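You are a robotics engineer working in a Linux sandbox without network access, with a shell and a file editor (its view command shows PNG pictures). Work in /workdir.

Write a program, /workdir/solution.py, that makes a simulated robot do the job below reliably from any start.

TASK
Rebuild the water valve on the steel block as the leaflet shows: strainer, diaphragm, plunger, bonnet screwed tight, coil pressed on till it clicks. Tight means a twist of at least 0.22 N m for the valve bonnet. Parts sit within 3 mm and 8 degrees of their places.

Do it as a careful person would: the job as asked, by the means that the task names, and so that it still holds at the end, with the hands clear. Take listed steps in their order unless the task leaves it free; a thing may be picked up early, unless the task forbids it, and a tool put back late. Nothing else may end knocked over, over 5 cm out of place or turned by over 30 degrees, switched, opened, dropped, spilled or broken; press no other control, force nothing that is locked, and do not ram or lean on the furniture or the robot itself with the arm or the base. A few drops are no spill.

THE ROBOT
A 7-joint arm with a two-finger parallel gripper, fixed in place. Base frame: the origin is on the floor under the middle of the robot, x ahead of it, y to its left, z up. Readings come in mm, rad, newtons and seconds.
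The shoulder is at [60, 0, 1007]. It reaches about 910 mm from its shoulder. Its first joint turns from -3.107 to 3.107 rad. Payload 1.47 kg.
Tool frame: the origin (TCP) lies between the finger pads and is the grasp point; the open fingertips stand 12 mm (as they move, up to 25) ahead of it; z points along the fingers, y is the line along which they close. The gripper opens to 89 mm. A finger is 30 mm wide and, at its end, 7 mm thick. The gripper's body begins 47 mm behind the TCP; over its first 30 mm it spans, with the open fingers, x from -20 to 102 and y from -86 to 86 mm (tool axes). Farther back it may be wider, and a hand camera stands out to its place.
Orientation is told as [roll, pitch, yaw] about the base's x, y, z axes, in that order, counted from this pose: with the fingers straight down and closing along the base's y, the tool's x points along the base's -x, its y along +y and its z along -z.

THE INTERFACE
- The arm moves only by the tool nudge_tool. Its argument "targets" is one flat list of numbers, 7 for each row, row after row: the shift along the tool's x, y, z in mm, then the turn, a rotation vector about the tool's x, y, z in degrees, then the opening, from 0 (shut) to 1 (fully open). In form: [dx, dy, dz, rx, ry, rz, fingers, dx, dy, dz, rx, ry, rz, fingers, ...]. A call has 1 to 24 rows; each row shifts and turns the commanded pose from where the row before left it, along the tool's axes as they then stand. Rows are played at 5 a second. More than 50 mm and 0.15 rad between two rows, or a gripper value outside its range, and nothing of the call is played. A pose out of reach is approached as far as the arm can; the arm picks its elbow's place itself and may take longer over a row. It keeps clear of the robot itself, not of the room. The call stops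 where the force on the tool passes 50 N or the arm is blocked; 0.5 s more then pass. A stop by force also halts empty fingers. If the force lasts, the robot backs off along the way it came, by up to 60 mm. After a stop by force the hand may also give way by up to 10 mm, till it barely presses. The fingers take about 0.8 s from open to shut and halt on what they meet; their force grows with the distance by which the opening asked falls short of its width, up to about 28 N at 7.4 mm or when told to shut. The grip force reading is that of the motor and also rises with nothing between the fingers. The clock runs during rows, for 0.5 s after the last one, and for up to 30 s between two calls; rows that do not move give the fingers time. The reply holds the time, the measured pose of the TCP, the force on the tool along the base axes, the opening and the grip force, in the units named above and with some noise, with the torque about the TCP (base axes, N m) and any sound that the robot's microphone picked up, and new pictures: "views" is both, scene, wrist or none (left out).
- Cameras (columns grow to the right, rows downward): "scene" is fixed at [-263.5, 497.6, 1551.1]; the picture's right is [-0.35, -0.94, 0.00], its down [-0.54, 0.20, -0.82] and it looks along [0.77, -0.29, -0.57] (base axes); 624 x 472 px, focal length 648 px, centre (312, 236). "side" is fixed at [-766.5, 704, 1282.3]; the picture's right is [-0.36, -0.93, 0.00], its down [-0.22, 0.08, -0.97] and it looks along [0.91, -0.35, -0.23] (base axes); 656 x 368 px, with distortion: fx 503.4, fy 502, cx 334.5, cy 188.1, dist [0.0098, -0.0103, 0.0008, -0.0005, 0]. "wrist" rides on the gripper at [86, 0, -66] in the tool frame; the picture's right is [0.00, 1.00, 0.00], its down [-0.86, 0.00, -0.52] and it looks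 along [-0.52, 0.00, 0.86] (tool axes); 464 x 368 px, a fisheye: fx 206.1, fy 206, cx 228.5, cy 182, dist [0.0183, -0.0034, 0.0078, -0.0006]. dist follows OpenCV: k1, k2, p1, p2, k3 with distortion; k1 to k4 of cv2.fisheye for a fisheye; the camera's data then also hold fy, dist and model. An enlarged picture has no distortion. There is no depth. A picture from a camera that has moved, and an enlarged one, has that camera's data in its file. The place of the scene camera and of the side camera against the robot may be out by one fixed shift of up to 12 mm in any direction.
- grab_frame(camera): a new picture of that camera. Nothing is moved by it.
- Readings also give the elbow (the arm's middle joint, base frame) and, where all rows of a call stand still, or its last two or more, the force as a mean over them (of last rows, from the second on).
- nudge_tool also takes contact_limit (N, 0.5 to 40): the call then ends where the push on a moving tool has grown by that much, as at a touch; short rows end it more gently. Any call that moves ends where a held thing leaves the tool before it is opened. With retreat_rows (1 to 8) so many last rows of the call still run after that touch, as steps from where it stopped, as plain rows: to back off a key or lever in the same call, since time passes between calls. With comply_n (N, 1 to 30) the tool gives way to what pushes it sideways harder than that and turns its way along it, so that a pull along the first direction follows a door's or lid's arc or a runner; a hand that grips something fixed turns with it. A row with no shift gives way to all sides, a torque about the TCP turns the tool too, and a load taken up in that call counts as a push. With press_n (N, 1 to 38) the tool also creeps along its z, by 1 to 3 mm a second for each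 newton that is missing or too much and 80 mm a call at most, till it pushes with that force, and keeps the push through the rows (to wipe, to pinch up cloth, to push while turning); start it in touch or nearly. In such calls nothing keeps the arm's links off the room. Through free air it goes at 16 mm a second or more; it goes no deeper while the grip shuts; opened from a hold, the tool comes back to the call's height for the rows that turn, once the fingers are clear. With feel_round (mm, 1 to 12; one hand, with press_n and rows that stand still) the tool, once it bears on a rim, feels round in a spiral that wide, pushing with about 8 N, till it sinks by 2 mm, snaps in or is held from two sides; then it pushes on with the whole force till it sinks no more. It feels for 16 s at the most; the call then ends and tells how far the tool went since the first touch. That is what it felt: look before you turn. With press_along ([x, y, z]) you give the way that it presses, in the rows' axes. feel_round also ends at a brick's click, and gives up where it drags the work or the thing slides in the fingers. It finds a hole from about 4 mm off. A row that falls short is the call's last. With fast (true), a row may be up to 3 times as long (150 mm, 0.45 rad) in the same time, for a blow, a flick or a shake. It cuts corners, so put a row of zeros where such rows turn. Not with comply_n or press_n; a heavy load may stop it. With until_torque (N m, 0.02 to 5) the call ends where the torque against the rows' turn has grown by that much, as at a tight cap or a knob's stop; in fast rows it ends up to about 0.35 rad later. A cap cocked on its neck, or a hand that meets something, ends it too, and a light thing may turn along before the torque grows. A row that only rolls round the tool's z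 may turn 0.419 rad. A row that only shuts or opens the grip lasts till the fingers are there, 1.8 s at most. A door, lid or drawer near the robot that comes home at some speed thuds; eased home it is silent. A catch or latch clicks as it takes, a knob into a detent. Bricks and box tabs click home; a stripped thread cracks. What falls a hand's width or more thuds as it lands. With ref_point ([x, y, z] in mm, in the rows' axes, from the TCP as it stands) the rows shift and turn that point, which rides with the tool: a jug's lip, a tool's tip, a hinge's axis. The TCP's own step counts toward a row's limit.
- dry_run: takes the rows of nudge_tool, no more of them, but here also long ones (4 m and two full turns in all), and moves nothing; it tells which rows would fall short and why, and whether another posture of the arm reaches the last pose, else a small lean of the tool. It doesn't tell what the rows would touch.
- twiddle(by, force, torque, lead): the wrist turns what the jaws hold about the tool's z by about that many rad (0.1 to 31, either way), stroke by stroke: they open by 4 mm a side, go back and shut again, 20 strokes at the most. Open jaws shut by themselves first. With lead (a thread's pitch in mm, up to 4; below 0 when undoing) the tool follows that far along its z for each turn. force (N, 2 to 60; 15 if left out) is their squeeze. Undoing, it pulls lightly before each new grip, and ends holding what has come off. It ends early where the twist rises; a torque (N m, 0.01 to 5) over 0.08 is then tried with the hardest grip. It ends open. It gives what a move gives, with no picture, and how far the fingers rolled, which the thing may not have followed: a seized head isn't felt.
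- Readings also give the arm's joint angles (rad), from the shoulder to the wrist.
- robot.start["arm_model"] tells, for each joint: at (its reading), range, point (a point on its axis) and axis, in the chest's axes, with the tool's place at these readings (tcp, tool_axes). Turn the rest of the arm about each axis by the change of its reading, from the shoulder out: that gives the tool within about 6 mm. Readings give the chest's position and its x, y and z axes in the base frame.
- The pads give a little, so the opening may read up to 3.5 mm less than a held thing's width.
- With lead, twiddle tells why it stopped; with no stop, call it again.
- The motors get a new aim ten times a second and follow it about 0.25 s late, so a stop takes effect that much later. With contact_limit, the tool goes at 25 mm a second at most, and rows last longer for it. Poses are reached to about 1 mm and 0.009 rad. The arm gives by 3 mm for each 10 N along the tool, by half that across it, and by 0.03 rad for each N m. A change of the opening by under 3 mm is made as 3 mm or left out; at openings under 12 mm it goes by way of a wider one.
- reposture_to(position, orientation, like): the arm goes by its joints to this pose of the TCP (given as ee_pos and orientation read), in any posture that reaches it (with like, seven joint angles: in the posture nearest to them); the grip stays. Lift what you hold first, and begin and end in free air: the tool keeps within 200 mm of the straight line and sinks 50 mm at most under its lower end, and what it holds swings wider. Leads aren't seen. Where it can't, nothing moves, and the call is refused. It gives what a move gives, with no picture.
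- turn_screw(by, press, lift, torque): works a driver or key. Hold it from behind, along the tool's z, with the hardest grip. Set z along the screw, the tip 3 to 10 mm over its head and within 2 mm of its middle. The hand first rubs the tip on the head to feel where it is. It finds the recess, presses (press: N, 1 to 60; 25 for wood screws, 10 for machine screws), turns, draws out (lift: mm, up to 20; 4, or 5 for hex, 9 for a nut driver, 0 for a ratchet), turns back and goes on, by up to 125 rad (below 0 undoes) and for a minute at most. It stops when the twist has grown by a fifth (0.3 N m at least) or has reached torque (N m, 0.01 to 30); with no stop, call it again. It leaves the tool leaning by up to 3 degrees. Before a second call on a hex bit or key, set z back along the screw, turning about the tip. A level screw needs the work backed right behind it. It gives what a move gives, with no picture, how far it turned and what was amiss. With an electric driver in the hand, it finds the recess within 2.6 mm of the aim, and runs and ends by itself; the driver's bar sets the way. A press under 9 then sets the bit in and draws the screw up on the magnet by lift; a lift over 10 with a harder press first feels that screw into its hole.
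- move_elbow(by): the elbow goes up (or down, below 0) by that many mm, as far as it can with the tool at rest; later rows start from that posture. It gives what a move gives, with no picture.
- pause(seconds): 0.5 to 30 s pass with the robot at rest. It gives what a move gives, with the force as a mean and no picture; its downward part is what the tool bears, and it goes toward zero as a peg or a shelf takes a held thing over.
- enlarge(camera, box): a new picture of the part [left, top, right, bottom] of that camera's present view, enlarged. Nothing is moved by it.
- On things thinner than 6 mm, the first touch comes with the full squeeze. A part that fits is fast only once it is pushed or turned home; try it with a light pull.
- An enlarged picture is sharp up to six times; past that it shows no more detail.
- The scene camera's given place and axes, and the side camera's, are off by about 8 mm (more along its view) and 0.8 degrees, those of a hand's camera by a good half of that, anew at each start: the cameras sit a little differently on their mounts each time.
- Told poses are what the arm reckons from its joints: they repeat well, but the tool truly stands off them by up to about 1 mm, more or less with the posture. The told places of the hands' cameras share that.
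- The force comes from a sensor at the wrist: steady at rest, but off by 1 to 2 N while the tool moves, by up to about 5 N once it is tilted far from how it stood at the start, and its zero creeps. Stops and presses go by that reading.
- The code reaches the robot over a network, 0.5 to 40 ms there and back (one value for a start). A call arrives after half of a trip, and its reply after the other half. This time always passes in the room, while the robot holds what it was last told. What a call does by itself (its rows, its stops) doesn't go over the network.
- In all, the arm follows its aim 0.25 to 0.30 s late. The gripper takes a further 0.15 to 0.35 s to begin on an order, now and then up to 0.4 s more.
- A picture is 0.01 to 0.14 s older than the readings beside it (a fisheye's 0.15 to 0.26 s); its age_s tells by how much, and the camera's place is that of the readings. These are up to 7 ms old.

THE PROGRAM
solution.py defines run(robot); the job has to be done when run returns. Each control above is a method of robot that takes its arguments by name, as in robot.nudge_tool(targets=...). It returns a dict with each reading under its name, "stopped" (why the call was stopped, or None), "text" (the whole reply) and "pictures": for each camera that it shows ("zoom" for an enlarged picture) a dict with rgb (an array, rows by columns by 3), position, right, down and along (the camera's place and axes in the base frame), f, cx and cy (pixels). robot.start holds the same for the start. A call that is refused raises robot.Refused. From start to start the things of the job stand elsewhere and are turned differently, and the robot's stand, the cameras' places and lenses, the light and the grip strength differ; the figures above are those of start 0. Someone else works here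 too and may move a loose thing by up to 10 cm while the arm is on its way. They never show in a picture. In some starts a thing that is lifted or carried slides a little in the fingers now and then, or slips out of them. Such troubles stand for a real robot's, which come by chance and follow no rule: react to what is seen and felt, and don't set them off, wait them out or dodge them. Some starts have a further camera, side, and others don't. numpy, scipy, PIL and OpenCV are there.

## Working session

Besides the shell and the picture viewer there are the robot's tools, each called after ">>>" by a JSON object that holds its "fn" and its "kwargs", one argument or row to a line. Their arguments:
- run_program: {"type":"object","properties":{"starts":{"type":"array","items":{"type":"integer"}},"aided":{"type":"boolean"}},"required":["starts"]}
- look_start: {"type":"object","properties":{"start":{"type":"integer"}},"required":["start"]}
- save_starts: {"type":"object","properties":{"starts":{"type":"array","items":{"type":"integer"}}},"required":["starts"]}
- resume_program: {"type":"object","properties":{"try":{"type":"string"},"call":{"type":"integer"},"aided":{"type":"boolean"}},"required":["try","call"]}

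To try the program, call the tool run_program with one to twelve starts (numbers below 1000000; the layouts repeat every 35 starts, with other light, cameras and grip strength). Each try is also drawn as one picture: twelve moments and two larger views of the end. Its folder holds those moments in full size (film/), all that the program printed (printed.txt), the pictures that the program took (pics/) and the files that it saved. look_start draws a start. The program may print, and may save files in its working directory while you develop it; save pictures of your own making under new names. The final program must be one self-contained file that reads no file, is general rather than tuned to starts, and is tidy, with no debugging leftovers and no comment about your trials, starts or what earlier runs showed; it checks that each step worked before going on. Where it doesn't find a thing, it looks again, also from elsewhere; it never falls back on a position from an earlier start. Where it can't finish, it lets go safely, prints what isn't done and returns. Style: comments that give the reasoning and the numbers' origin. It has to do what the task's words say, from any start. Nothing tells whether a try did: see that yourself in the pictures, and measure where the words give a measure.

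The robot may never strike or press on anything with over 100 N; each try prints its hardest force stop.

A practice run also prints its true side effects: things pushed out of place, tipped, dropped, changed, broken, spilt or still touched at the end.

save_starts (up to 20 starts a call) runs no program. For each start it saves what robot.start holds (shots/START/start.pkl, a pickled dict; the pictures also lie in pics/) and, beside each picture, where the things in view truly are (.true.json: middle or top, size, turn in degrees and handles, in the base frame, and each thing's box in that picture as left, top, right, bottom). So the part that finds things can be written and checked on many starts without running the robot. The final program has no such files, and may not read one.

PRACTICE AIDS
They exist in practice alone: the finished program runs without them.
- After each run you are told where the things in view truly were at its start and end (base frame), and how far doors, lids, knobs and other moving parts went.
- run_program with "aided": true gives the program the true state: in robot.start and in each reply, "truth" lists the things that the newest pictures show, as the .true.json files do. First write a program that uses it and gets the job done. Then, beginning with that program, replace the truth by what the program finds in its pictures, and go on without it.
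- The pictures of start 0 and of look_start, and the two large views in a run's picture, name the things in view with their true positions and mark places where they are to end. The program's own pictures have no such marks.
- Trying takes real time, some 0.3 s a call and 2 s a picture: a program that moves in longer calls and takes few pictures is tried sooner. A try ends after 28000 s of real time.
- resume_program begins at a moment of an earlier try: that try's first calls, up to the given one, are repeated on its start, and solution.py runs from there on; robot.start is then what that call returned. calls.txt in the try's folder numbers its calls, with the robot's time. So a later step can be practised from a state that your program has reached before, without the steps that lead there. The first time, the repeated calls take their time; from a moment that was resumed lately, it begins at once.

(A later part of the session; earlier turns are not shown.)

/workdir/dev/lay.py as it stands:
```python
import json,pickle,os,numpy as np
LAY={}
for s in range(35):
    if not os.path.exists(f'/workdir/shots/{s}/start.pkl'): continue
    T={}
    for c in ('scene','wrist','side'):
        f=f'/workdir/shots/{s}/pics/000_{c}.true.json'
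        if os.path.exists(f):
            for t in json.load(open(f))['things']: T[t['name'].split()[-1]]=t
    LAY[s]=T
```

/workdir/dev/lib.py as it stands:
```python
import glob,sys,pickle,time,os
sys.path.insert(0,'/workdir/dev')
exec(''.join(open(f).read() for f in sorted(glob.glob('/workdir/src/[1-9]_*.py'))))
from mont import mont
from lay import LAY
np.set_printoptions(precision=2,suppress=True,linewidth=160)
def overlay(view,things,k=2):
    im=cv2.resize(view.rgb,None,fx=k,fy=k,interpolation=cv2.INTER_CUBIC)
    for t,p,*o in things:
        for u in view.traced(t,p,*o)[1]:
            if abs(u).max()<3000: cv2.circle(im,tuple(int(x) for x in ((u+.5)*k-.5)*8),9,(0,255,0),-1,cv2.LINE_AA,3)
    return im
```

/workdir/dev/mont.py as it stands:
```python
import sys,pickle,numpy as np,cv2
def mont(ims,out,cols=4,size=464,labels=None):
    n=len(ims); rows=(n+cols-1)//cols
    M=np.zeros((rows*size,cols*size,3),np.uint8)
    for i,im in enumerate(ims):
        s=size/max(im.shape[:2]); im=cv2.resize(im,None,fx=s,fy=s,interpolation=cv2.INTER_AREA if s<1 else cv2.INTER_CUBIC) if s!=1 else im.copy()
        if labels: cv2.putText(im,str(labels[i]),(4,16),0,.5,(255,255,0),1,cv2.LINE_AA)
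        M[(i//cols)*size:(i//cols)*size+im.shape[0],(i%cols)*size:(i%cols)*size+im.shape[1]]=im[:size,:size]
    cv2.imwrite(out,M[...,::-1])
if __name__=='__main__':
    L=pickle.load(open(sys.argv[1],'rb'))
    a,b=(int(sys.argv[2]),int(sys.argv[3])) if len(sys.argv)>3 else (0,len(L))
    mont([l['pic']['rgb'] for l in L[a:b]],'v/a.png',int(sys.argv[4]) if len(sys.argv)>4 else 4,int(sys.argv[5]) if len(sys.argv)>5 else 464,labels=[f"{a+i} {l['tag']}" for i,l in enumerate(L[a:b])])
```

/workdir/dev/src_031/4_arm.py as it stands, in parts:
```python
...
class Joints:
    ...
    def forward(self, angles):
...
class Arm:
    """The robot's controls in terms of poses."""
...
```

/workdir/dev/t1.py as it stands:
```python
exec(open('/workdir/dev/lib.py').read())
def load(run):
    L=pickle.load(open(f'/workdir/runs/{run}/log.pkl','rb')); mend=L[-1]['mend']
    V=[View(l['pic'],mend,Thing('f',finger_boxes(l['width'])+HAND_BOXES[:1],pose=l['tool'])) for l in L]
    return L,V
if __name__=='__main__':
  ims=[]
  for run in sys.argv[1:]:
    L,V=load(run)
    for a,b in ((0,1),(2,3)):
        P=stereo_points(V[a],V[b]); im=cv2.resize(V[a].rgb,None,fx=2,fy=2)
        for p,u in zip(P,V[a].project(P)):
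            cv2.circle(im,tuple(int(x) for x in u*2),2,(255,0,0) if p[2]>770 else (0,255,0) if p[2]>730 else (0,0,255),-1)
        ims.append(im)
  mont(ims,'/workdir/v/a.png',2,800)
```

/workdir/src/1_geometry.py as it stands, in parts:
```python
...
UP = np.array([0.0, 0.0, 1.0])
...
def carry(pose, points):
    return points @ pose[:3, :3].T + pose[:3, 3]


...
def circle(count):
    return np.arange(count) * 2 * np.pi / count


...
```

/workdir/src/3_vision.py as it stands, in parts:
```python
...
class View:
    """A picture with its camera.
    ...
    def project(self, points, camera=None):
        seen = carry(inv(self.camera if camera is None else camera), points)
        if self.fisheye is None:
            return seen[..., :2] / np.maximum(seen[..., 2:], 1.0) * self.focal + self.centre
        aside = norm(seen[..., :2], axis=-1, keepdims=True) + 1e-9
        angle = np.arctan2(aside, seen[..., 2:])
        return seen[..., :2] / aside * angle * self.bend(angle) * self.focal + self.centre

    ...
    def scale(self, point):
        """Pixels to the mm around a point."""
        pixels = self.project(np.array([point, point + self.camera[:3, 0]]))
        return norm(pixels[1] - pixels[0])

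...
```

```bash
cd /workdir && cat src/8_*.py
```

```text
# ---------------------------------------------------------------- the job

TIGHT_AT, PITCH = 43.7, 2.3  # the bonnet's base over the table when it is home, and its thread
TWIST = 0.3  # N m: a third more than the 0.22 asked; the pads slip at about twice this
RIBS = 20
STRIDE = 0.13  # rad a row, of the 0.15 allowed
CLICKED_AT = 66.5  # the coil's base once its clip has taken
# How far a tab or terminal may be turned, of the task's 8 degrees. Later steps and measuring each add about 1.
TURN_AT_FIRST, TURN_AT_LAST = 4 * DEG, 7 * DEG
ATTEMPTS = 10


class Job(Hands):
    def insert(self, part):
        """Lowers the held part into its seat, by sight and then by feel, and lets go."""
        arm = self.arm
        rise = part.mouth + HOVER - part.seat[2, 3]

        def pose_at(height, spin):
            return self.body.pose @ part.seat @ shift(z=height) @ turn(z=spin) @ inv(self.in_hand)

        def off_seat():
            return inv(self.body.pose @ part.seat) @ arm.tool @ self.in_hand

        def line_up():
            for spin in self.placings(part, self.in_hand):
                if self.travel(pose_at(rise, spin)):
                    return spin
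            raise Upset(f"there is no clear way to the valve with the {part.name}")

        self.see_in_hand()
        spin = line_up()
        # The seats forgive about 1 mm. A part that catches although it seems in line is tried a little
        # to each side: first along the tool's x, in which the camera is least sure.
        for offset in (0, 0), (0, 0), (1.3, 0), (-1.3, 0), (0, 1.1), (0, -1.1):
            for _ in range(3):
                self.see_in_hand()
                self.track_body()
                off = off_seat()
                if norm(off[:2, 3]) < 3 and tilt_of(off) < 2 * DEG and off[2, 3] > rise - HOVER + 3:
                    break
                spin = line_up()
            if self.clearance([pose_at(0, spin)], arm.width)[0] < 0:
                raise Upset(f"the {part.name} has slid too far in the fingers")
            aside = shift(*arm.tool[:2, :2] @ offset)
            arm.feel(*[aside @ arm.corrected(pose_at(height, spin)) for height in (rise - HOVER + 2, -3)], force=4)
            if off_seat()[2, 3] < (part.rim - part.seat[2, 3]) / 2:
                return self.let_go()
            self.lift()
        raise Upset(f"the {part.name} does not go in")

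    def install(self, part):
        """Fetches a part, puts it in and makes sure that it is there."""
        if part in self.fitted:
            return
        if not (self.near_valve(part) and self.seated(part, part.seat, TURN_AT_FIRST)):
            if part.pose is None or not self.near_valve(part):
                self.survey(part)
            self.fetch(part)
            self.arm.heard = ""
            self.insert(part)
            if not self.seated(part, part.seat, TURN_AT_FIRST):
                raise Upset(f"the {part.name} does not sit right")
        self.fitted.append(part)
        self.lost_at = None

    def near_valve(self, part):
        place = self.lost_at if part.pose is None else part.middle()
        return place is not None and norm((place - (self.body.pose @ part.seat)[:3, 3])[:2]) < 25

    def arc(self, bonnet):
        """The longest run of grips round the bonnet, clockwise, that are in reach and clear all the way down."""
        best, opening = [], bonnet.grip[0] + 14
        outward = heading(bonnet.pose[:3, 3] - self.arm.joints.shoulder) - heading(self.body.pose[:3, 0])
        for lean in LEANS:
            grips = []
            for roll in np.arange(-2.6, 2.61, STRIDE):
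                grip = top_grip(bonnet, outward - np.pi - roll, lean)
                ends = [self.body.pose @ shift(CHAMBER_X, 0, z) @ grip for z in (TIGHT_AT, bonnet.seat[2, 3] + 14)]
                clear = self.clearance(ends, opening, bonnet).min() > 4
                grips = grips + [grip] if clear and all(self.reachable(pose) for pose in ends) else []
                best = grips if len(grips) > len(best) else best
            if len(best) > 15:
                break
        if len(best) < 5:
            raise Upset("there is no room to turn the bonnet")
        return best

    def read_bonnet(self, bonnet):
        """The bonnet's height in the body's frame, and the turn of its ribs within their spacing."""
        self.track_body()
        view = self.arm.zoom(bonnet.middle(), bonnet.size + 6)
        axis = self.body.pose @ shift(CHAMBER_X)
        guesses = [axis @ shift(z=bonnet.pose[2, 3] - self.table + dz) for dz in (0, -1.5, 1.5)]
        tries = [fit([view], bonnet, guess, [.15, .15, 2, .004, .004, 0], 1.5) for guess in guesses]
        pose, share = max(tries, key=lambda entry: entry[1])
        if share < SEEN:
            if bonnet.pose[2, 3] > self.table + bonnet.seat[2, 3] - 1:  # the thread has not taken: put it on anew
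                self.fitted.remove(bonnet)
            raise Upset("the bonnet does not sit square on the valve")
        bonnet.pose = pose
        angles = heading(carry(inv(axis), view.eye)) + np.linspace(-1, 1, 120) * 2 * np.pi / RIBS * 2
        wall = np.array([np.c_[23 * np.cos(angles), 23 * np.sin(angles), z + 0 * angles] for z in range(5, 16, 2)])
        pixels = view.project(carry(bonnet.pose, wall)).astype(np.float32)
        shade = cv2.remap(view.rgb.mean(2).astype(np.float32), pixels, None, cv2.INTER_LINEAR).mean(0)
        ribs = np.angle(np.sum(np.gradient(shade) * np.hanning(len(shade)) * np.exp(1j * RIBS * angles))) / RIBS
        return bonnet.pose[2, 3] - self.table, ribs

    def bears_twist(self, bonnet, zero):
        """Winds the wrist up a degree at a time till the twist stands above TWIST for two readings at rest."""
        axis, borne = bonnet.pose[:3, 3], 0
        for _ in range(9):
            self.arm.play([shift(*axis) @ turn(z=0 if borne else -DEG) @ shift(*-axis) @ self.arm.aim])
            borne = borne + 1 if self.arm.torque[2] - zero > TWIST else 0
            if borne == 2:
                return True
        return False

    def screw_down(self, bonnet):
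        """Turns the bonnet home stroke by stroke.

        Ribs snatching at the pads also make the torque jump, so one reading proves nothing. It is
        tight once it is down and, in a fresh grip, bears the twist at rest while its ribs stay put.
        """
        self.install(bonnet)
        arm, width, grips = self.arm, bonnet.grip[0], self.arc(bonnet)

        def pose_at(angle, height):
            return self.body.pose @ shift(CHAMBER_X, 0, height) @ turn(z=-angle) @ grips[0]

        arm.set_opening(width + 14)
        if not self.travel(self.drawn_in(self.standing_off(bonnet, pose_at(0, bonnet.pose[2, 3] - self.table)))):
            raise Upset("there is no clear way to the bonnet")
        height, _ = self.read_bonnet(bonnet)
        if arm.feel(*[arm.corrected(pose_at(0, height + z)) for z in (14, 0)], force=5, step=3):
            raise Upset("the fingers met something beside the bonnet")
        arm.move([arm.aim])
        height, ribs = self.read_bonnet(bonnet)
        for _ in range(30):
            # Briskly down to 0.7 mm short of home, as the height is good to half that; then slowly.
            room, free = STRIDE * (len(grips) - 1), (height - TIGHT_AT - 0.7) / PITCH * 2 * np.pi
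            brisk = free > 0.4
            angles = np.arange(0, min(room, free), STRIDE) if brisk else np.arange(0, min(room, 2.5), 0.04)
            heights, zero = height - PITCH * angles / (2 * np.pi), arm.torque[2]
            # Till the thread has taken, it is pressed on lightly: 1 mm of the arm's give is 2 to 3 N.
            press = 1.0 if height > bonnet.seat[2, 3] - 1 else 0.0
            poses = [arm.corrected(pose_at(angle, z - press)) for angle, z in zip(angles, heights)]
            self.shut_on(bonnet, width)
            stopped = arm.play(poses[1:], until_torque=2 * TWIST if brisk else TWIST)
            bore_it = stopped and height < TIGHT_AT + 1.5 and self.bears_twist(bonnet, zero)
            done = np.argmin([norm(rotvec(inv(pose) @ arm.tool)) for pose in poses])
            arm.set_opening(width + 14)
            bonnet.pose = shift(z=heights[done] - height) @ bonnet.pose
            back = np.linspace(angles[done], 0, int(angles[done] / STRIDE) + 2)
            arm.move([arm.corrected(pose_at(angle, heights[done])) for angle in back])
            before, (height, ribs) = ribs, self.read_bonnet(bonnet)
            # Within one rib's spacing, the ribs tell how far it went.
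            stood = angles[done] < 15 * DEG and abs(wrap(ribs - before, 2 * np.pi / RIBS)) < 3 * DEG
            if bore_it and stood and height < TIGHT_AT + 1:
                return arm.back_off(stand_off(bonnet, inv(grips[0])))
        raise Upset("the bonnet does not come tight")

    def clicked(self):
        """Whether the clip was heard since the last part was put on."""
        return "snap" in self.arm.heard or "click" in self.arm.heard

    def press_home(self, coil):
        """Presses on the coil's top, a fingertip each side of the bonnet's tube, till its clip takes.

        The grip alone would slide at 16 N, and the clip needs about 20.
        """
        self.install(coil)
        if self.clicked():
            return
        arm, opening = self.arm, 18.5
        arm.set_opening(opening)
        top = self.body.pose @ coil.seat @ shift(z=coil.height)
        # Leaning, the fingertips bear with their lower edge, so that edge goes over the middle.
        poses = [top @ turn(z=spin) @ pose_of((0, 0, 0), FINGERS_DOWN) @ turn(y=lean)
                 @ shift(PAD_HALF * np.sign(lean), 0, -fingertip(opening)) for lean in LEANS for spin in circle(12)]
        poses.sort(key=lambda pose: 10 * tilt_of(pose @ turn(y=np.pi)) + norm(rotvec(inv(arm.aim) @ pose)))
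        pose = next((p for p in poses if self.reachable(p) and self.travel(shift(z=14) @ p)), None)
        if pose is None:
            raise Upset("there is no clear way to the top of the coil")
        before = self.body.pose
        self.track_body()
        pose = arm.corrected(self.body.pose @ inv(before) @ pose)
        touched = arm.feel(shift(z=8) @ pose, shift(z=-6) @ pose, force=4)
        if not touched or arm.tool[2, 3] > pose[2, 3] + 2.5:
            raise Upset("the fingers did not land on the coil")
        landed = arm.aim
        for force in 26, 36:  # each push counts from a slack arm; arm and fingers give by under 1 mm a newton
            arm.feel(shift(z=-0.9 * force) @ landed, force=force, step=1)
            arm.move(between(arm.aim, shift(z=3) @ landed, 8))
            if self.clicked():
                return arm.move(between(arm.aim, shift(z=25) @ pose, 8))
        self.fitted.remove(coil)  # how it sits is looked at again before another push
        raise Upset("the coil has not clicked")

    def check_result(self):
        """A last look at the two parts that still show."""
        strainer, coil = self.parts[0], self.parts[-1]
        self.install(strainer)
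        if not self.seated(strainer, strainer.seat, TURN_AT_LAST):
            self.fitted.remove(strainer)
            raise Upset("the strainer does not sit right")
        known = coil.pose
        if not self.seated(coil, shift(CHAMBER_X, 0, CLICKED_AT), TURN_AT_LAST):
            coil.pose = known
            raise Upset("the coil does not sit right")

    def stand_clear(self):
        self.arm.set_opening(self.arm.width + 14)
        self.arm.back_off(50)
        self.arm.raise_elbow()

    def recover(self):
        """Ends with the hand empty and clear, and with the valve's place known."""
        if self.held:
            self.arm.play([self.arm.aim] * 6)  # fingers that have lost their hold need time to shut
            if not self.holding():
                self.let_go_by_feel()
        if self.held:
            self.lift()
        else:
            self.stand_clear()
        if self.valve_lost:
            self.refind_body()
        if self.held:
            with suppress(Upset):  # unseen, it still goes down by feel
                self.see_in_hand()
            self.put_down(self.upright_holds(), self.free_spots(self.taken_from))

    def rebuild(self):
        bonnet, coil = self.parts[3:]
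        self.to_do = [("find the valve and the parts", self.get_bearings)]
        self.to_do += [(f"fit the {part.name}", partial(self.install, part)) for part in self.parts[:4]]
        self.to_do += [("screw the bonnet tight", partial(self.screw_down, bonnet)),
                       ("fit the coil", partial(self.install, coil)),
                       ("press the coil home", partial(self.press_home, coil)),
                       ("check the result", self.check_result),
                       ("take the hand away", self.stand_clear)]
        while self.to_do:
            name, step = self.to_do[0]
            for attempt in range(ATTEMPTS):
                try:
                    if attempt:
                        self.recover()
                    step()
                    break
                except GiveUp:
                    raise
                except Exception as trouble:  # an upset, a refused call or a fit with no solution: look afresh
                    print(f"{name}: {trouble}")
            else:
                raise GiveUp(f"{ATTEMPTS} attempts to {name} failed")
            self.to_do.pop(0)

    def let_go_safely(self):
        """Sets down what is held, if need be on whatever lies below, and stands clear."""
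        self.valve_lost = False
        with suppress(Exception):
            return self.recover()
        with suppress(Exception):
            if self.held:
                self.let_go_by_feel()
            self.stand_clear()


def run(robot):
    job = Job(robot)
    try:
        job.rebuild()
        print("The valve is rebuilt.")
    except GiveUp as reason:
        job.let_go_safely()
        print(f"Stopped: {reason}. Not done: {', '.join(name for name, _ in job.to_do)}.")
```

```bash
cd /workdir/dev && cat t45.py && cat mock.py && cat tail.py tail2.py | head -150
```

```text
from t1 import *
L,V=load('032_start5'); st=pickle.load(open('/workdir/shots/5/start.pkl','rb'))
class R: start=st
j=Job(R); arm=j.arm; l=L[35]
j.leaflet=Thing('l',[Box(*zip(L[0]['leaflet'][1],L[0]['leaflet'][2]))],pose=L[0]['leaflet'][0]); j.table=L[0]['table']; j.board.pose=L[0]['board']; j.body.pose=shift(700.27,294,750.4)@turn(z=120.3*DEG)
arm.tool=arm.aim=l['tool']; arm.angles=l['q']; arm.width=l['width']; part=j.parts[0]; part.pose=j.body.pose@part.seat; middle=part.middle(); eye=V[35].eye
poses=[j.viewpoint(middle,150,roll,30*DEG,aside) for roll in j.rolls() for aside in (0,1,-1)]
poses.sort(key=lambda pose:max(unit(carry(pose,CAMERA_AT)-middle)@unit(eye-middle),np.cos(28*DEG)))
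for p in poses:
    legs=j.route(p,arm.width)
    if legs: break
q=arm.angles
for leg in legs:
    print('leg')
    for p in leg:
        q,pts=arm.joints.solve(q,p)
        fore=pts[3]+np.linspace(0,1,8)[:,None]*(pts[5]-pts[3])
        print(p[:3,3],split(p)[0]/DEG,split(p)[1]/DEG,q,'fore',j.leaflet.distance(fore).min().round(),'p6',j.leaflet.distance(pts[6]).round(),'axis',j.leaflet.distance(carry(p,-np.array([200,250,300])[:,None]*UP)).round(),'hand',j.leaflet.distance(carry(p,hand_skin(17))).min().round())
print(carry(inv(p),pts)); print(st['arm_model'])
# crude kinematic stand-in for the simulator: smoke tests and planning tests only
exec(open('/workdir/dev/lib.py').read())
import copy
CEN=dict(strainer=(0,0,13.3),diaphragm=(0,0,10),plunger=(0,0,14),bonnet=(0,0,28),coil=(0,3,14))
COL=dict(strainer=(40,70,170),diaphragm=(35,35,35),plunger=(150,150,150),bonnet=(120,125,130),coil=(190,30,30))
class Fake:
    class Refused(Exception): pass
    def __init__(s,n):
        s.start=pickle.load(open(f'/workdir/shots/{n}/start.pkl','rb')); T=LAY[n]; s.t=0
        a=Arm(s); s.j=a.joints; s.q=a.angles; s.pose=a.tool; s.mount=a.mount; s.lens=a.lens; s.w=88.7; s.held=None; s.tq=0; s.hook=None; s.calls=0
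        s.body=valve_body(); s.board=parts_board(); s.parts=valve_parts(); s.seated=[]; s.minc=99
        s.body.pose=shift(*T['body']['centre'][:2],750)@turn(z=T['body']['yaw']*DEG)
        if 'board' in T: s.board.pose=shift(*T['board']['centre'][:2],750)@turn(z=T['board']['yaw']*DEG)
        else:
            b=next(b for b in (find_board(View(s.start['pictures'][c]),750) for c in ('wrist','scene','side') if c in s.start['pictures']) if b is not None); s.board.pose=b
        l=T.get('leaflet'); s.leaflet=l and Thing('leaflet',[Box((-210,210),(0,310),(-130,3))],pose=shift(*l['centre'][:2],750)@turn(z=l['yaw']*DEG)@shift(0,-100,0)@turn(x=60*DEG))
        for p in s.parts:
            t=T[p.name]; s.put(p,t['centre'],t['yaw']*DEG,t['tilt'])
    def ground(s,c): return Finder.ground(type('x',(),dict(board=s.board,body=s.body,table=750)),np.array(c,float))
    def put(s,p,c,yaw,tilt,spin=0): p.pose=shift(*c[:2],s.ground(c))@p.resting(turn(z=yaw)@turn(y=tilt*DEG)@turn(z=spin))
    def reply(s,stop=None,**k):
        e=Rotation.from_matrix(s.pose[:3,:3]@FINGERS_DOWN).as_euler('xyz')
        return dict(t=s.t,ee_pos=s.pose[:3,3].tolist(),orientation=e.tolist(),width=s.w,ft_torque=[0,0,s.tq],stopped=stop,**{'joint angles':s.q.tolist()},**k)
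    def between_pads(s):
        for p in s.parts[::-1]:
            P=carry(inv(s.pose)@p.pose,p.skin); m=(abs(P[:,0])<15)&(P[:,2]<fingertip(min(s.w,46)))&(abs(P[:,1])<s.w/2+1)
            if m.sum()>2: return p,np.ptp(P[m,1])
        return None,0
    def nudge_tool(s,targets,contact_limit=None,until_torque=None):
        rows=np.reshape(targets,(-1,7)); assert len(rows)<=24; s.calls+=1; heard=''
        for r in rows:
            s.t+=.2; assert norm(r[:3])<=50 and (norm(r[3:6])*DEG<=.15), r
            new=s.pose@nudged([*r[:3],*r[3:6]*DEG]); w=r[6]*88.7; assert 0<=r[6]<=1
            if s.hook:
                st=s.hook(s)
                if st: return s.reply(st)
            if s.held and w>s.w+1:
                p=s.held; s.held=None; s.tq=0; p.squeeze=1; s.settle(p)
            if not s.held and w<s.w:
                p,pw=s.between_pads()
                if p and w<pw: s.held=p; s.inh=inv(s.pose)@p.pose; s.w=pw*(.55 if p.soft else 1); p.squeeze=.55 if p.soft else 1; s.inh=s.inh@turn(z=heading(s.inh[1,:2])-np.pi/2) if p.soft else s.inh
            if not s.held: s.w=w
            sol=s.j.solve(s.q,new)
            if sol is None: print('FAKE: out of reach',new[:3,3]); return s.reply('out of reach')
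            p=s.held; coil=s.parts[4]
            if p and p.name=='bonnet' and p in s.seated and abs(r[5])>.1 and abs(r[2])<3:
                z=p.pose[2,3]-abs(r[5])/360*2.3
                if z<750+43.7: s.tq=.5; s.pose,s.q=new,sol[0]; return s.reply('torque' if until_torque else None)
                p.pose[2,3]=z
            elif p:
                pp=new@s.inh; low=carry(pp,p.skin)[:,2].min(); home=s.body.pose@p.seat
                fl=home[2,3] if norm((pp-home)[:2,3])<4 else s.ground(p.middle(pp))
                if low<fl-.3 and new[2,3]<s.pose[2,3]-.01:
                    new=shift(z=fl-low)@new; p.pose=new@s.inh; s.pose=new
                    return s.reply('the force on the tool changed by as much as was asked' if contact_limit else 'force 50')
                p.pose=pp
                if p in s.seated and low>fl+3: s.seated.remove(p)
            elif contact_limit and coil in s.seated and abs(s.w-18.5)<1 and coil.distance(carry(new,hand_skin(s.w))).min()<0:
                if contact_limit>20: heard='snap'; coil.pose[2,3]=816.5
                return s.reply('the force on the tool changed by as much as was asked',heard=heard)
            s.pose,s.q=new,sol[0]
            if (abs(s.q[[0,2,4,6]])>3.1).any(): print('FAKE: joint limit',s.q)
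            pts=carry(new,hand_skin(s.w))
            for t in [s.body,s.board,s.leaflet,*s.parts]:
                if t and t is not s.held and t.distance(pts).min()<-1.5: print('FAKE: hand in',t.name,round(s.t),round(t.distance(pts).min(),1))
        s.t+=.5; return s.reply()
    def move_elbow(s,by):
        for _ in range(60):
            tool,pts,ax=s.j.forward(s.q); J=np.c_[np.cross(ax,tool[:3,3]-pts),250*ax].T; n=np.linalg.svd(J)[2][-1]
            c=[s.j.solve(s.q+k*.05*n,s.pose) for k in (1,-1)]; c=[x for x in c if x and x[1][3][2]>pts[3][2]+.02]
            if not c: break
            s.q=max(c,key=lambda x:x[1][3][2])[0]
        return s.reply()
    def settle(s,p):
        home=s.body.pose@p.seat
        if p in s.seated: return
        if norm((p.pose-home)[:2,3])<3: p.pose=shift(*home[:3,3])@turn(z=heading(p.pose[:3,0])); s.seated.append(p)
        elif tilt_of(p.pose)<p.rights+.1: s.put(p,p.middle(),heading(p.pose[:3,0]),0)
        else: s.put(p,p.middle(),heading(p.pose[:3,2]),min(p.tips,key=lambda t:abs(t*DEG-tilt_of(p.pose))))
    def render(s,pic,size):
        K=2; pic['rgb']=np.zeros((size[1],size[0],3),np.uint8); v=View(pic); im=np.full((size[1]*K,size[0]*K,3),205,np.uint8)
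        hand=Thing('f',finger_boxes(s.w)+HAND_BOXES[:1],pose=s.pose)
        px=lambda P:np.clip((v.project(P)+.5)*K-.5,-9000,9000)
        things=[s.board,s.body]+sorted(s.parts,key=lambda p:-norm(p.middle()-v.eye))
        for t in things+[hand]:
            c={'board':(200,140,80),'valve body':(110,115,120),'f':(25,25,25)}.get(t.name) or COL[t.name]
            for k,so in enumerate(t.solids):
                P=carry(t.pose,so.surface(8.)*[1,t.squeeze,1])
                if (carry(inv(v.camera),P)[:,2]<5).any(): continue
                if t is s.body and k: c=(170,165,150)
                if t in s.seated and t.name in('strainer','diaphragm'): continue
                cv2.fillConvexPoly(im,cv2.convexHull(np.round(px(P)).astype(np.int32)),c)
        for t in things[1:]:
            e=t.outline(t.pose,v.eye,[o for o in things[1:]+[hand] if o is not t]); L=3.1 if t is s.body else 1.1
            if not len(e): continue
            e=e[carry(inv(v.camera)@t.pose,e[:,:3])[:,2]>5]
            L=np.where(np.abs(e[:,2])>17,1.1,L)[:,None]
            a,b=px(carry(t.pose,e[:,:3]-L*e[:,3:])),px(carry(t.pose,e[:,:3]+L*e[:,3:]))
            n=unit((b-a)[:,::-1]*(1,-1))*1.5
            for u,w,m in zip(a,b,n):
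                for sg,c in((1,(250,250,250)),(-1,(0,0,0))): cv2.line(im,tuple(int(x) for x in (u+sg*m)*8),tuple(int(x) for x in (w+sg*m)*8),c,2,cv2.LINE_AA,3)
        pic['rgb']=cv2.resize(im,size,interpolation=cv2.INTER_AREA); return pic
    def cam(s,C,**k): return dict(position=C[:3,3],right=C[:3,0],down=C[:3,1],along=C[:3,2],**k)
    def grab_frame(s,camera):
        if camera!='wrist': return s.reply(pictures={camera:s.start['pictures'][camera]})
        p=dict(s.start['pictures']['wrist']); p.update(s.cam(s.pose@s.mount))
        return s.reply(pictures=dict(wrist=s.render(p,(464,368))))
    def enlarge(s,camera,box):
        assert 0<=box[0]<box[2]<=464 and 0<=box[1]<box[3]<=368,box
        C=s.pose@s.mount; z=s.lens.rays(np.array([(box[0]+box[2])/2,(box[1]+box[3])/2]))@s.lens.camera[:3,:3]
        x=unit(np.cross([0,1,0],z)); C=C@pose_of((0,0,0),np.c_[x,np.cross(z,x),z])
        s.lastpic=s.render(s.cam(C,f=232/np.tan((box[2]-box[0])/2/206),cx=232,cy=232),(464,464))
        return s.reply(pictures=dict(zoom=s.lastpic))
def job_for(f,bearings=False):
    j=Job(f); j.leaflet=f.leaflet; j.map_obstacles=lambda p:None
    if not bearings:
        j.table=750; j.board.pose=f.board.pose.copy(); j.body.pose=f.body.pose.copy(); j.get_bearings=lambda:None
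    return j
if __name__=='__main__':
    for n in map(int,sys.argv[1:]):
        f=Fake(n); j=job_for(f,True); t=time.time()
        j.read_bonnet=(lambda rb:lambda b:(rb(b)[0],0.))(j.read_bonnet)
        try: j.rebuild(); print(n,'done',f.t,f.calls,time.time()-t,[p.name for p in f.seated])
        except GiveUp as e: print(n,'gave up',e); j.let_go_safely(); cv2.imwrite('/workdir/v/a.png',f.lastpic['rgb'][...,::-1])

# ================= debugging tail (never part of the final program)
import pickle as _pk, time as _tm, traceback as _tb
np.set_printoptions(precision=2,suppress=True,linewidth=170)
import builtins as _bi
_DF=open('dbg.txt','w') if __name__!='solution' or not __import__('os').path.exists('src') else None
def print(*a,**k):
    _bi.print(*a,file=_DF,flush=True)
    if not str(a[0]).startswith(' '): _bi.print(*a)
    _e=__import__('sys').exc_info()[1]
    if _e is not None and not isinstance(_e,(Upset,GiveUp)) and ': ' in str(a[0]): _bi.print(_tb.format_exc()[-700:])
_LOG=[]; _T={}; _t0=_tm.time()
def _truth(r):
    for t in r.get('truth') or []: _T[t['name'].split()[-1]]=t
_last=['']
class _Spy:
    def __init__(s,r): s._r=r; s.start=r.start; s.Refused=r.Refused; s.t=0; _truth(r.start)
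    def __getattr__(s,n):
        f=getattr(s._r,n)
        def g(**k):
            r=f(**k); _old=dict(_T); _truth(r); s.t=r.get('t',s.t)
            for _n,_t in _T.items():
                _o=_old.get(_n); _h=_J.held.name if _J.held else ''
                if _o and _n!=_h and _n!=_last[0] and norm(np.subtract(_o['centre'],_t['centre']))>4: print(f'MOVED [{s.t:.0f}] {_n} {_o["centre"]} -> {_t["centre"]} t{_t.get("tilt")} tcp {r.get("ee_pos")}')
            if r.get('truth'): _last[0]=_J.held.name if _J.held else ''
            if r.get('stopped'): print(f'      [{s.t:.0f}] {n} stopped: {r["stopped"][:70]} F={r.get("wrist_force")} T={r.get("ft_torque")}')
            if r.get('heard'): print(f'      [{s.t:.0f}] HEARD {r["heard"]}')
            for kk in r:
                if 'short' in kk: print('      ',kk,r[kk])
            return r
        return g
_view=Arm.view
def _v(self,pic):
    v=_view(self,pic); v.idx=len(_LOG)
    _LOG.append(dict(pic=pic,tool=self.tool.copy(),width=self.width,mend=self.mend.copy(),truth=dict(_T),q=self.angles.copy(),tag='',fits=[])); return v
Arm.view=_v
_fit=fit
def fit(views,thing,guess,doubt,reach,others=(),about=None):
    pose,share=_fit(views,thing,guess,doubt,reach,others,about)
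    i=getattr(views[-1],'idx',None)
    if i is not None: _LOG[i]['fits'].append(dict(name=thing.name,guess=guess,pose=pose,share=share,doubt=doubt,reach=reach,about=about,others=[(o.name,o.pose.copy()) for o in others]))
    return pose,share
_move=Arm.move
def _m(self,poses):
    q=self.angles
    for p in poses:
        s=self.joints.solve(q,p); q=q if s is None else s[0]
    _move(self,poses); gap=inv(poses[-1])@self.tool
    if abs(q-self.angles).max()>.25 or norm(gap[:3,3])>1.5 or norm(rotvec(gap))>.012: print('      move: gap',gap[:3,3],rotvec(gap)/DEG,'q',self.angles,'dq',self.angles-q)
Arm.move=_m
def _wrapm(cls,name,fmt=None):
    f=getattr(cls,name)
    def g(self,*a,**k):
        t=_tm.process_time(); r=f(self,*a,**k)
        print(f'  [{self.robot.t:.0f}s pic {len(_LOG)} cpu {_tm.process_time()-t:.1f}] {name}',*[x.name for x in a if hasattr(x,'name')],fmt(self,r,*a) if fmt else '')
        return r
    setattr(cls,name,g)
def _ps(p): return 'None' if p is None else f'{p[:3,3]} y{heading(p[:3,0])/DEG:.1f} t{tilt_of(p)/DEG:.1f}'
def _tr(n):
    t=_T.get(n); return '' if not t else f'TRUE {t["centre"]} y{t.get("yaw")} t{t.get("tilt")}'
_wrapm(Bench,'locate_board',lambda s,r:_ps(s.board.pose)+_tr('board'))
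_wrapm(Bench,'map_obstacles',lambda s,r,*a:(f'{_ps(s.leaflet.pose@shift((s.leaflet.solids[0].low[0]+s.leaflet.solids[0].high[0])/2))} w{(s.leaflet.solids[0].high-s.leaflet.solids[0].low)[0]:.0f}' if s.leaflet else 'NO LEAFLET')+f' clutter {0 if s.clutter is None else s.clutter.n} '+_tr('leaflet'))
_wrapm(Bench,'find_body',lambda s,r,*a:_ps(r)+_tr('body'))
_wrapm(Bench,'calibrate',lambda s,r:_ps(s.body.pose)+f' mend {s.arm.mend[:3,3]} {rotvec(s.arm.mend)/DEG}')
def _tp(part,pose):
    t=_T.get(part.name)
    if pose is None: return 'None '+_tr(part.name)
    if not t: return _ps(pose)
    c=carry(pose,np.array([0,3. if part.name=='coil' else 0,dict(strainer=13.3,diaphragm=10,plunger=14,bonnet=28,coil=14)[part.name]]))
    return f'err {c-t["centre"]} y{heading(pose[:3,0])/DEG:.1f}/{t["yaw"]} t{tilt_of(pose)/DEG:.1f}/{t["tilt"]}'
_wrapm(Finder,'measure',lambda s,r,p,*a:f'{r[1]:.2f} '+_tp(p,r[0]))
_wrapm(Finder,'hunt',lambda s,r,p,*a:_tp(p,r))
_wrapm(Finder,'survey')
_cs=Finder.check_stance
def _c(self,part,views,poses):
    try: _cs(self,part,views,poses)
    finally:
        f=_LOG[views[-1].idx]['fits'][-1]; print(f'    stance {part.name} {f["share"]:.2f} rise {part.middle(f["pose"])[2]-part.middle(poses[-1])[2]:.1f} lean {norm(f["pose"][:3,2]-poses[-1][:3,2])/DEG:.1f}',_tp(part,f['pose']))
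Finder.check_stance=_c
_wrapm(Finder,'track_body',lambda s,r,*a:f'{_LOG[-1]["fits"][-1]["share"]:.2f} '+_ps(s.body.pose))
_wrapm(Finder,'see_in_hand',lambda s,r:f'{[round(float(f["share"]),2) for f in _LOG[-1]["fits"]]} w{s.arm.width} in_hand {s.in_hand[:3,3]} sl{np.arctan2(s.in_hand[0,2],-s.in_hand[2,2])/DEG:.1f} seat {(inv(s.body.pose@s.held.seat)@s.held.pose)[:3,3]} '+_tp(s.held,s.held.pose)+f' TH{carry(inv(s.arm.tool),np.array(_T[s.held.name]["centre"]))}')
_wrapm(Finder,'seated',lambda s,r,p,seat,*a:f'{r} {[round(float(f["share"]),2) for f in _LOG[-1]["fits"]]} '+('' if p.pose is None else _ps(inv(s.body.pose@seat)@p.pose))+' '+_tp(p,p.pose))
_wrapm(Hands,'take',lambda s,r,*a:f'w{s.arm.width} tilt {norm(split(s.arm.tool)[1])/DEG:.0f} q7 {s.arm.angles[6]:.2f}')
_wrapm(Hands,'fetch'); _wrapm(Hands,'make_room'); _wrapm(Hands,'put_down',lambda s,r,*a:f'tilt {norm(split(s.arm.tool)[1])/DEG:.0f}')
_wrapm(Job,'insert',lambda s,r,*a:f'tilt {norm(split(s.arm.tool)[1])/DEG:.0f} q7 {s.arm.angles[6]:.2f}')
_wrapm(Job,'arc',lambda s,r,*a:len(r)); _wrapm(Job,'read_bonnet',lambda s,r,b:f'z {r[0]:.2f} ribs {r[1]/DEG:.1f} sh {max(f["share"] for f in _LOG[-1]["fits"]):.2f} '+_tr('bonnet')+f' body y{_T.get("body",{}).get("yaw")}')
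_wrapm(Job,'press_home'); _wrapm(Job,'recover')
_init=Job.__init__
def _i(self,robot):
    global _J
    _J=self; _init(self,robot)
Job.__init__=_i
_run=run
def run(robot):
    robot=_Spy(robot)
    try: _run(robot)
    except Exception: _tb.print_exc(file=__import__('sys').stdout)
    finally:
        for l in _LOG: l['table']=_J.table; l['board']=_J.board.pose; l['body']=_J.body.pose; l['leaflet']=_J.leaflet and (_J.leaflet.pose,_J.leaflet.solids[0].low,_J.leaflet.solids[0].high)
        _pk.dump(_LOG,open('log.pkl','wb')); print('real',_tm.time()-_t0,'robot',robot.t)
_bt=Job.bears_twist
def _b(self,b,z):
    r=_bt(self,b,z); print('      bears',r,self.arm.torque,z); return r
Job.bears_twist=_b
```

```bash
cd /workdir/dev && python3 t45.py 2>&1 | tail -40; cat ../runs/032_start5/dbg.txt | sed -n 1,60p | cut -c1-220
```

```text
leg
[723.9 199.9 907.1] -62.796346233862984 [-0.18  0.1   0.  ] [ 0.21  0.95  0.2   0.81 -0.16  1.4  -1.69] fore 184.0 p6 200.0 axis [226. 252. 283.] hand 92.0
leg
[728.68 192.66 893.65] -62.523590449127944 [ 7.22 -1.41 -0.  ] [ 0.11  0.87  0.26  1.01 -0.08  1.22 -1.76] fore 164.0 p6 169.0 axis [190. 210. 239.] hand 80.0
[733.46 185.43 880.21] -62.25083466439292 [14.61 -2.92  0.  ] [ 0.01  0.84  0.32  1.13  0.    1.08 -1.84] fore 140.0 p6 138.0 axis [152. 168. 193.] hand 63.0
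[738.24 178.19 866.76] -61.97807887965787 [22.01 -4.43 -0.  ] [-0.09  0.85  0.39  1.22  0.1   0.97 -1.95] fore 109.0 p6 106.0 axis [114. 123. 147.] hand 37.0
[743.02 170.95 853.31] -61.70532309492283 [29.41 -5.94 -0.  ] [-0.19  0.88  0.46  1.28  0.19  0.89 -2.08] fore 73.0 p6 74.0 axis [ 75.  77. 101.] hand 12.0
leg
[743.02 170.95 853.31] -61.705323094922825 [29.41 -5.94 -0.  ] [-0.19  0.88  0.46  1.28  0.19  0.89 -2.08] fore 73.0 p6 74.0 axis [ 75.  77. 101.] hand 12.0
[[ 263.48 -607.6  -284.43]
 [ 263.48 -607.6  -284.43]
 [ 193.91 -373.07 -445.6 ]
 [ 176.94 -348.42 -402.48]
 [  36.9   -66.49 -246.83]
 [  36.9   -66.49 -246.83]
 [  -0.01   -0.11 -149.82]]
{'at': [1.31703, -0.26145, 0.0096, 2.01655, 0.00262, 1.38632, -1.81602], 'range': [[-3.05433, 3.05433], [-2.02458, 2.05949], [-3.05433, 3.05433], [-0.05236, 3.15905], [-3.05433, 3.05433], [-1.65806, 3.10669], [-3.05433, 3.05433]], 'point': [[60.0, 0.0, 0.0], [60.0, 0.0, 0.0], [41.0, -73.3, 283.0], [53.2, -24.1, 296.6], [138.1, 316.4, 310.0], [138.1, 316.4, 310.0], [156.5, 390.1, 213.0]], 'axis': [[0.0, 0.0, 1.0], [-0.968, 0.251, 0.0], [-0.0649, -0.2502, 0.966], [-0.9703, 0.242, -0.0025], [0.2383, 0.9537, -0.1833], [-0.9702, 0.2424, 0.0], [0.0, 0.0002, -1.0]], 'slides': [False, False, False, False, False, False, False], 'tcp': [156.5, 390.2, 63.2], 'tool_axes': [[-1.0, -0.0004, 0.0], [-0.0004, 1.0, 0.0002], [0.0, 0.0002, -1.0]]}
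  [1s pic 0 cpu 0.1] locate_board [507.34 285.65 737.78] y179.4 t0.0
  [14s pic 4 cpu 0.7] map_obstacles [751.74 138.15 732.44] y177.3 t60.0 w420 clutter 0 TRUE [746.0, 44.0, 883.0] y178.0 t0
  [28s pic 5 cpu 9.5] find_body [690.9  300.82 741.51] y119.4 t0.0TRUE [702.0, 293.0, 778.0] y120.0 t0
  [49s pic 11 cpu 1.4] calibrate [700.92 293.99 750.4 ] y120.2 t0.0 mend [ -5.24  -3.54 -13.12] [ 0.21  0.11 -0.9 ]
  [49s pic 11 cpu 0.6] map_obstacles [741.54 147.2  750.4 ] y178.8 t59.1 w420 clutter 0 TRUE [746.0, 44.0, 883.0] y178.0 t0
  [52s pic 13 cpu 0.6] measure coil 0.84 err [-0.23  0.08 -0.13] y-179.8/-180.0 t0.2/0
  [52s pic 13 cpu 1.0] hunt coil err [-0.23  0.08 -0.13] y-179.8/-180.0 t0.2/0
  [52s pic 14 cpu 0.1] measure diaphragm 0.94 err [-0.93  0.53  0.44] y0.0/-180.0 t0.3/0
  [52s pic 14 cpu 0.4] hunt diaphragm err [-0.93  0.53  0.44] y0.0/-180.0 t0.3/0
  [52s pic 15 cpu 0.3] measure strainer 0.85 err [-0.22 -0.12  0.72] y149.8/149.0 t0.5/0
  [52s pic 15 cpu 0.5] hunt strainer err [-0.22 -0.12  0.72] y149.8/149.0 t0.5/0
  [52s pic 15 cpu 19.9] hunt bonnet None TRUE [510.0, 245.0, 781.0] y98.0 t90
  [52s pic 16 cpu 0.1] measure plunger 0.86 err [-0.58 -0.07  0.42] y0.0/156.0 t0.3/0
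  [52s pic 16 cpu 0.7] hunt plunger err [-0.58 -0.07  0.42] y0.0/156.0 t0.3/0
  [79s pic 18 cpu 0.3] measure strainer 0.68 err [0.49 0.68 0.67] y149.2/149.0 t0.3/0
  [79s pic 19 cpu 0.1] measure plunger 0.73 err [0.08 0.58 0.39] y0.0/156.0 t0.0/0
  [79s pic 20 cpu 0.2] measure bonnet 0.15 err [-75.34 111.07  -7.89] y-4.0/98.0 t90.0/90
  [79s pic 21 cpu 0.2] measure bonnet 0.11 err [-100.92  -13.57   -5.88] y160.3/98.0 t113.1/90
  [79s pic 22 cpu 0.2] measure bonnet 0.13 err [-97.98 192.11 -13.13] y94.6/98.0 t113.1/90
  [79s pic 23 cpu 0.2] measure bonnet 0.08 err [-97.61  68.57  -5.48] y169.6/98.0 t112.9/90
  [79s pic 23 cpu 20.8] hunt bonnet None TRUE [510.0, 245.0, 781.0] y98.0 t90
  [79s pic 23 cpu 44.0] survey strainer 
  [106s pic 24 cpu 0.3] measure strainer 0.86 err [-0.82  0.34  0.6 ] y-29.4/149.0 t0.4/0
  [106s pic 26 cpu 0.3] measure strainer 0.85 err [-0.8   0.19  0.58] y150.6/149.0 t0.4/0
  [106s pic 27 cpu 0.1] measure plunger 0.89 err [-1.29  0.17  0.41] y0.0/156.0 t0.1/0
  [106s pic 28 cpu 0.2] measure bonnet 0.42 err [-1.38  2.13  1.  ] y160.8/98.0 t88.0/90
  [106s pic 29 cpu 0.2] measure bonnet 0.07 err [  21.98 -127.96   -8.98] y-39.2/98.0 t92.3/90
  [106s pic 30 cpu 0.2] measure bonnet 0.10 err [ 12.49 -25.69   0.52] y76.0/98.0 t88.5/90
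  [106s pic 30 cpu 13.6] hunt bonnet err [-1.38  2.13  1.  ] y160.8/98.0 t88.0/90
  [128s pic 31 cpu 0.3] measure strainer 0.88 err [-0.74  0.94  0.54] y149.4/149.0 t0.7/0
    stance strainer 0.81 rise -0.4 lean 0.9 err [-0.58  0.61  0.13] y150.2/149.0 t0.9/0
  [134s pic 31 cpu 14.9] take strainer w4.0 tilt 0 q7 -2.08
  [134s pic 31 cpu 15.1] fetch strainer 
  [134s pic 32 cpu 0.3] see_in_hand [0.51, 0.62, 0.56] w4.0 in_hand [ 4.34  0.23 40.95] sl-0.3 seat [116.83 314.06 -15.54] err [-0.04  0.31  0.16] y149.3/149.0 t0.6/0 TH[ 4.08 -0.04 27.81]
  [141s pic 33 cpu 0.3] see_in_hand [0.66, 0.47, 0.49] w4.0 in_hand [ 4.45  0.14 40.93] sl-0.5 seat [ 0.44  0.14 21.33] err [-0.29  1.01  0.03] y120.3/120.0 t0.1/1 TH[ 3.32 -0.19 27.67]
  [141s pic 34 cpu 0.1] track_body 0.85 [701.05 293.81 750.4 ] y120.3 t0.0
      [145] nudge_tool stopped: stopped in row 13: the force on the tool changed by as much as was ask F=[0.0, 0.2, 0.8] T=[-0.05, 0.02, 0.0]
  [148s pic 34 cpu 0.8] insert strainer tilt 1 q7 -1.68
  [150s pic 35 cpu 0.1] track_body 0.70 [700.27 294.   750.4 ] y120.3 t0.0
MOVED [151] leaflet [746.0, 44.0, 883.0] -> [746.0, 39.0, 883.0] t0 tcp [743.0, 171.7, 856.4]
      [151] nudge_tool stopped: stopped in row 6: the arm was blocked; the commanded pose is now the m F=[0.2, 0.5, 0.2] T=[-0.07, 0.03, 0.01]
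fit the strainer: the move was stopped (stopped in row 6: the arm was blocked; the commanded pose is now the measured one)
  [156s pic 36 cpu 0.0] recover 
  [158s pic 37 cpu 0.1] track_body 0.75 [700.39 293.63 750.4 ] y120.2 t0.0
  [163s pic 39 cpu 0.1] track_body 0.80 [700.9  293.66 750.4 ] y120.3 t0.0
  [163s pic 40 cpu 0.7] seated strainer True [0.87, 0.86, 0.89, 0.87] [-0.29 -0.43  0.45] y0.1 t0.3 err [-0.45  0.37  1.14] y120.4/120.0 t0.3/0
  [166s pic 42 cpu 0.1] measure plunger 0.79 err [-0.28  0.39  0.39] y0.0/156.0 t0.3/0
  [166s pic 43 cpu 0.2] measure bonnet 0.61 err [0.12 1.6  0.55] y177.9/98.0 t89.2/90
  [166s pic 43 cpu 0.5] survey diaphragm 
  [170s pic 44 cpu 0.1] measure diaphragm 0.75 err [-0.34  1.26  0.47] y0.2/-180.0 t0.4/0
  [170s pic 46 cpu 0.1] measure plunger 0.83 err [-0.02  0.67  0.41] y0.0/156.0 t0.4/0
  [170s pic 47 cpu 0.2] measure bonnet 0.66 err [ 0.15  1.4  -0.16] y-174.9/98.0 t89.7/90
  [178s pic 48 cpu 0.1] measure diaphragm 0.72 err [-0.03  1.27  0.24] y-1.1/-180.0 t0.3/0
    stance diaphragm 0.82 rise -0.3 lean 0.2 err [-0.39  0.88 -0.05] y-1.1/-180.0 t0.2/0
MOVED [184] bonnet [509.0, 245.0, 781.0] -> [493.0, 243.0, 780.0] t90 tcp [497.5, 320.9, 818.5]
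  [184s pic 48 cpu 0.8] take diaphragm w7.2 tilt 24 q7 -0.20
  [184s pic 49 cpu 0.3] see_in_hand [0.33, 0.26, 0.29] w7.2 in_hand [11.47  0.88 41.34] sl-24.0 seat [102.11 166.7  -18.35] err [-0.7   1.99  0.05] y-119.7/179.0 t0.4/15 TH[ 6.15  2.46 32.82]
      [186] nudge_tool stopped: stopped in row 1: the held thing left the tool; the commanded pose is  F=[0.4, 0.1, -0.1] T=[-0.02, 0.07, -0.03]
fit the diaphragm: the move was stopped (stopped in row 1: the held thing left the tool; the commanded pose is now the measured one)
  [191s pic 49 cpu 0.0] recover 
```

```bash
cd /workdir/dev && cat lib.py && cat t1.py && cat > t46.py <<'E'
from t1 import *
ims=[]
for n in (0,5,3,12,19,30):
    st=pickle.load(open(f'/workdir/shots/{n}/start.pkl','rb'))
    class R: start=st
    a=Arm(R); tool,pts,ax=a.joints.forward(a.angles)
    for cam in ('scene','side'):
        if cam not in st['pictures']: continue
        v=View(st['pictures'][cam]); K=3; im=cv2.resize(v.rgb,None,fx=K,fy=K,interpolation=cv2.INTER_CUBIC).copy()
        def circ(p,r,c): 
            u=(v.project(p)+.5)*K; cv2.circle(im,tuple(int(x) for x in u),int(r*v.scale(p)*K),c,1,cv2.LINE_AA)
        circ(pts[5],100,(255,0,0)); circ(pts[5],2,(255,0,0))
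        for t in (100,170,240,310): circ(pts[5]-t*ax[4],70,(0,160,0))
        circ(pts[3],80,(255,0,255))
        for t in (170,230,280): circ(carry(tool,-t*UP),55,(0,0,255))
        c=((v.project(pts[5]-100*ax[4])+.5)*K).astype(int); im=cv2.copyMakeBorder(im,400,400,400,400,cv2.BORDER_CONSTANT)
        h=int(300*v.scale(pts[5])*K); c=c+400
        cr=im[max(c[1]-h,0):c[1]+h,max(c[0]-h,0):c[0]+h]
        if cr.size: ims.append(cv2.resize(cr,(500,500),interpolation=cv2.INTER_AREA))
ims=(ims+ims)[:6]
cv2.imwrite('/workdir/v/a.png',np.vstack([np.hstack(ims[:3]),np.hstack(ims[3:6])])[...,::-1])
E
python3 t46.py
```

```text
import glob,sys,pickle,time,os
sys.path.insert(0,'/workdir/dev')
exec(''.join(open(f).read() for f in sorted(glob.glob('/workdir/src/[1-9]_*.py'))))
from mont import mont
from lay import LAY
np.set_printoptions(precision=2,suppress=True,linewidth=160)
def overlay(view,things,k=2):
    im=cv2.resize(view.rgb,None,fx=k,fy=k,interpolation=cv2.INTER_CUBIC)
    for t,p,*o in things:
        for u in view.traced(t,p,*o)[1]:
            if abs(u).max()<3000: cv2.circle(im,tuple(int(x) for x in ((u+.5)*k-.5)*8),9,(0,255,0),-1,cv2.LINE_AA,3)
    return im
exec(open('/workdir/dev/lib.py').read())
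def load(run):
    L=pickle.load(open(f'/workdir/runs/{run}/log.pkl','rb')); mend=L[-1]['mend']
    V=[View(l['pic'],mend,Thing('f',finger_boxes(l['width'])+HAND_BOXES[:1],pose=l['tool'])) for l in L]
    return L,V
if __name__=='__main__':
  ims=[]
  for run in sys.argv[1:]:
    L,V=load(run)
    for a,b in ((0,1),(2,3)):
        P=stereo_points(V[a],V[b]); im=cv2.resize(V[a].rgb,None,fx=2,fy=2)
        for p,u in zip(P,V[a].project(P)):
            cv2.circle(im,tuple(int(x) for x in u*2),2,(255,0,0) if p[2]>770 else (0,255,0) if p[2]>730 else (0,0,255),-1)
        ims.append(im)
  mont(ims,'/workdir/v/a.png',2,800)
```

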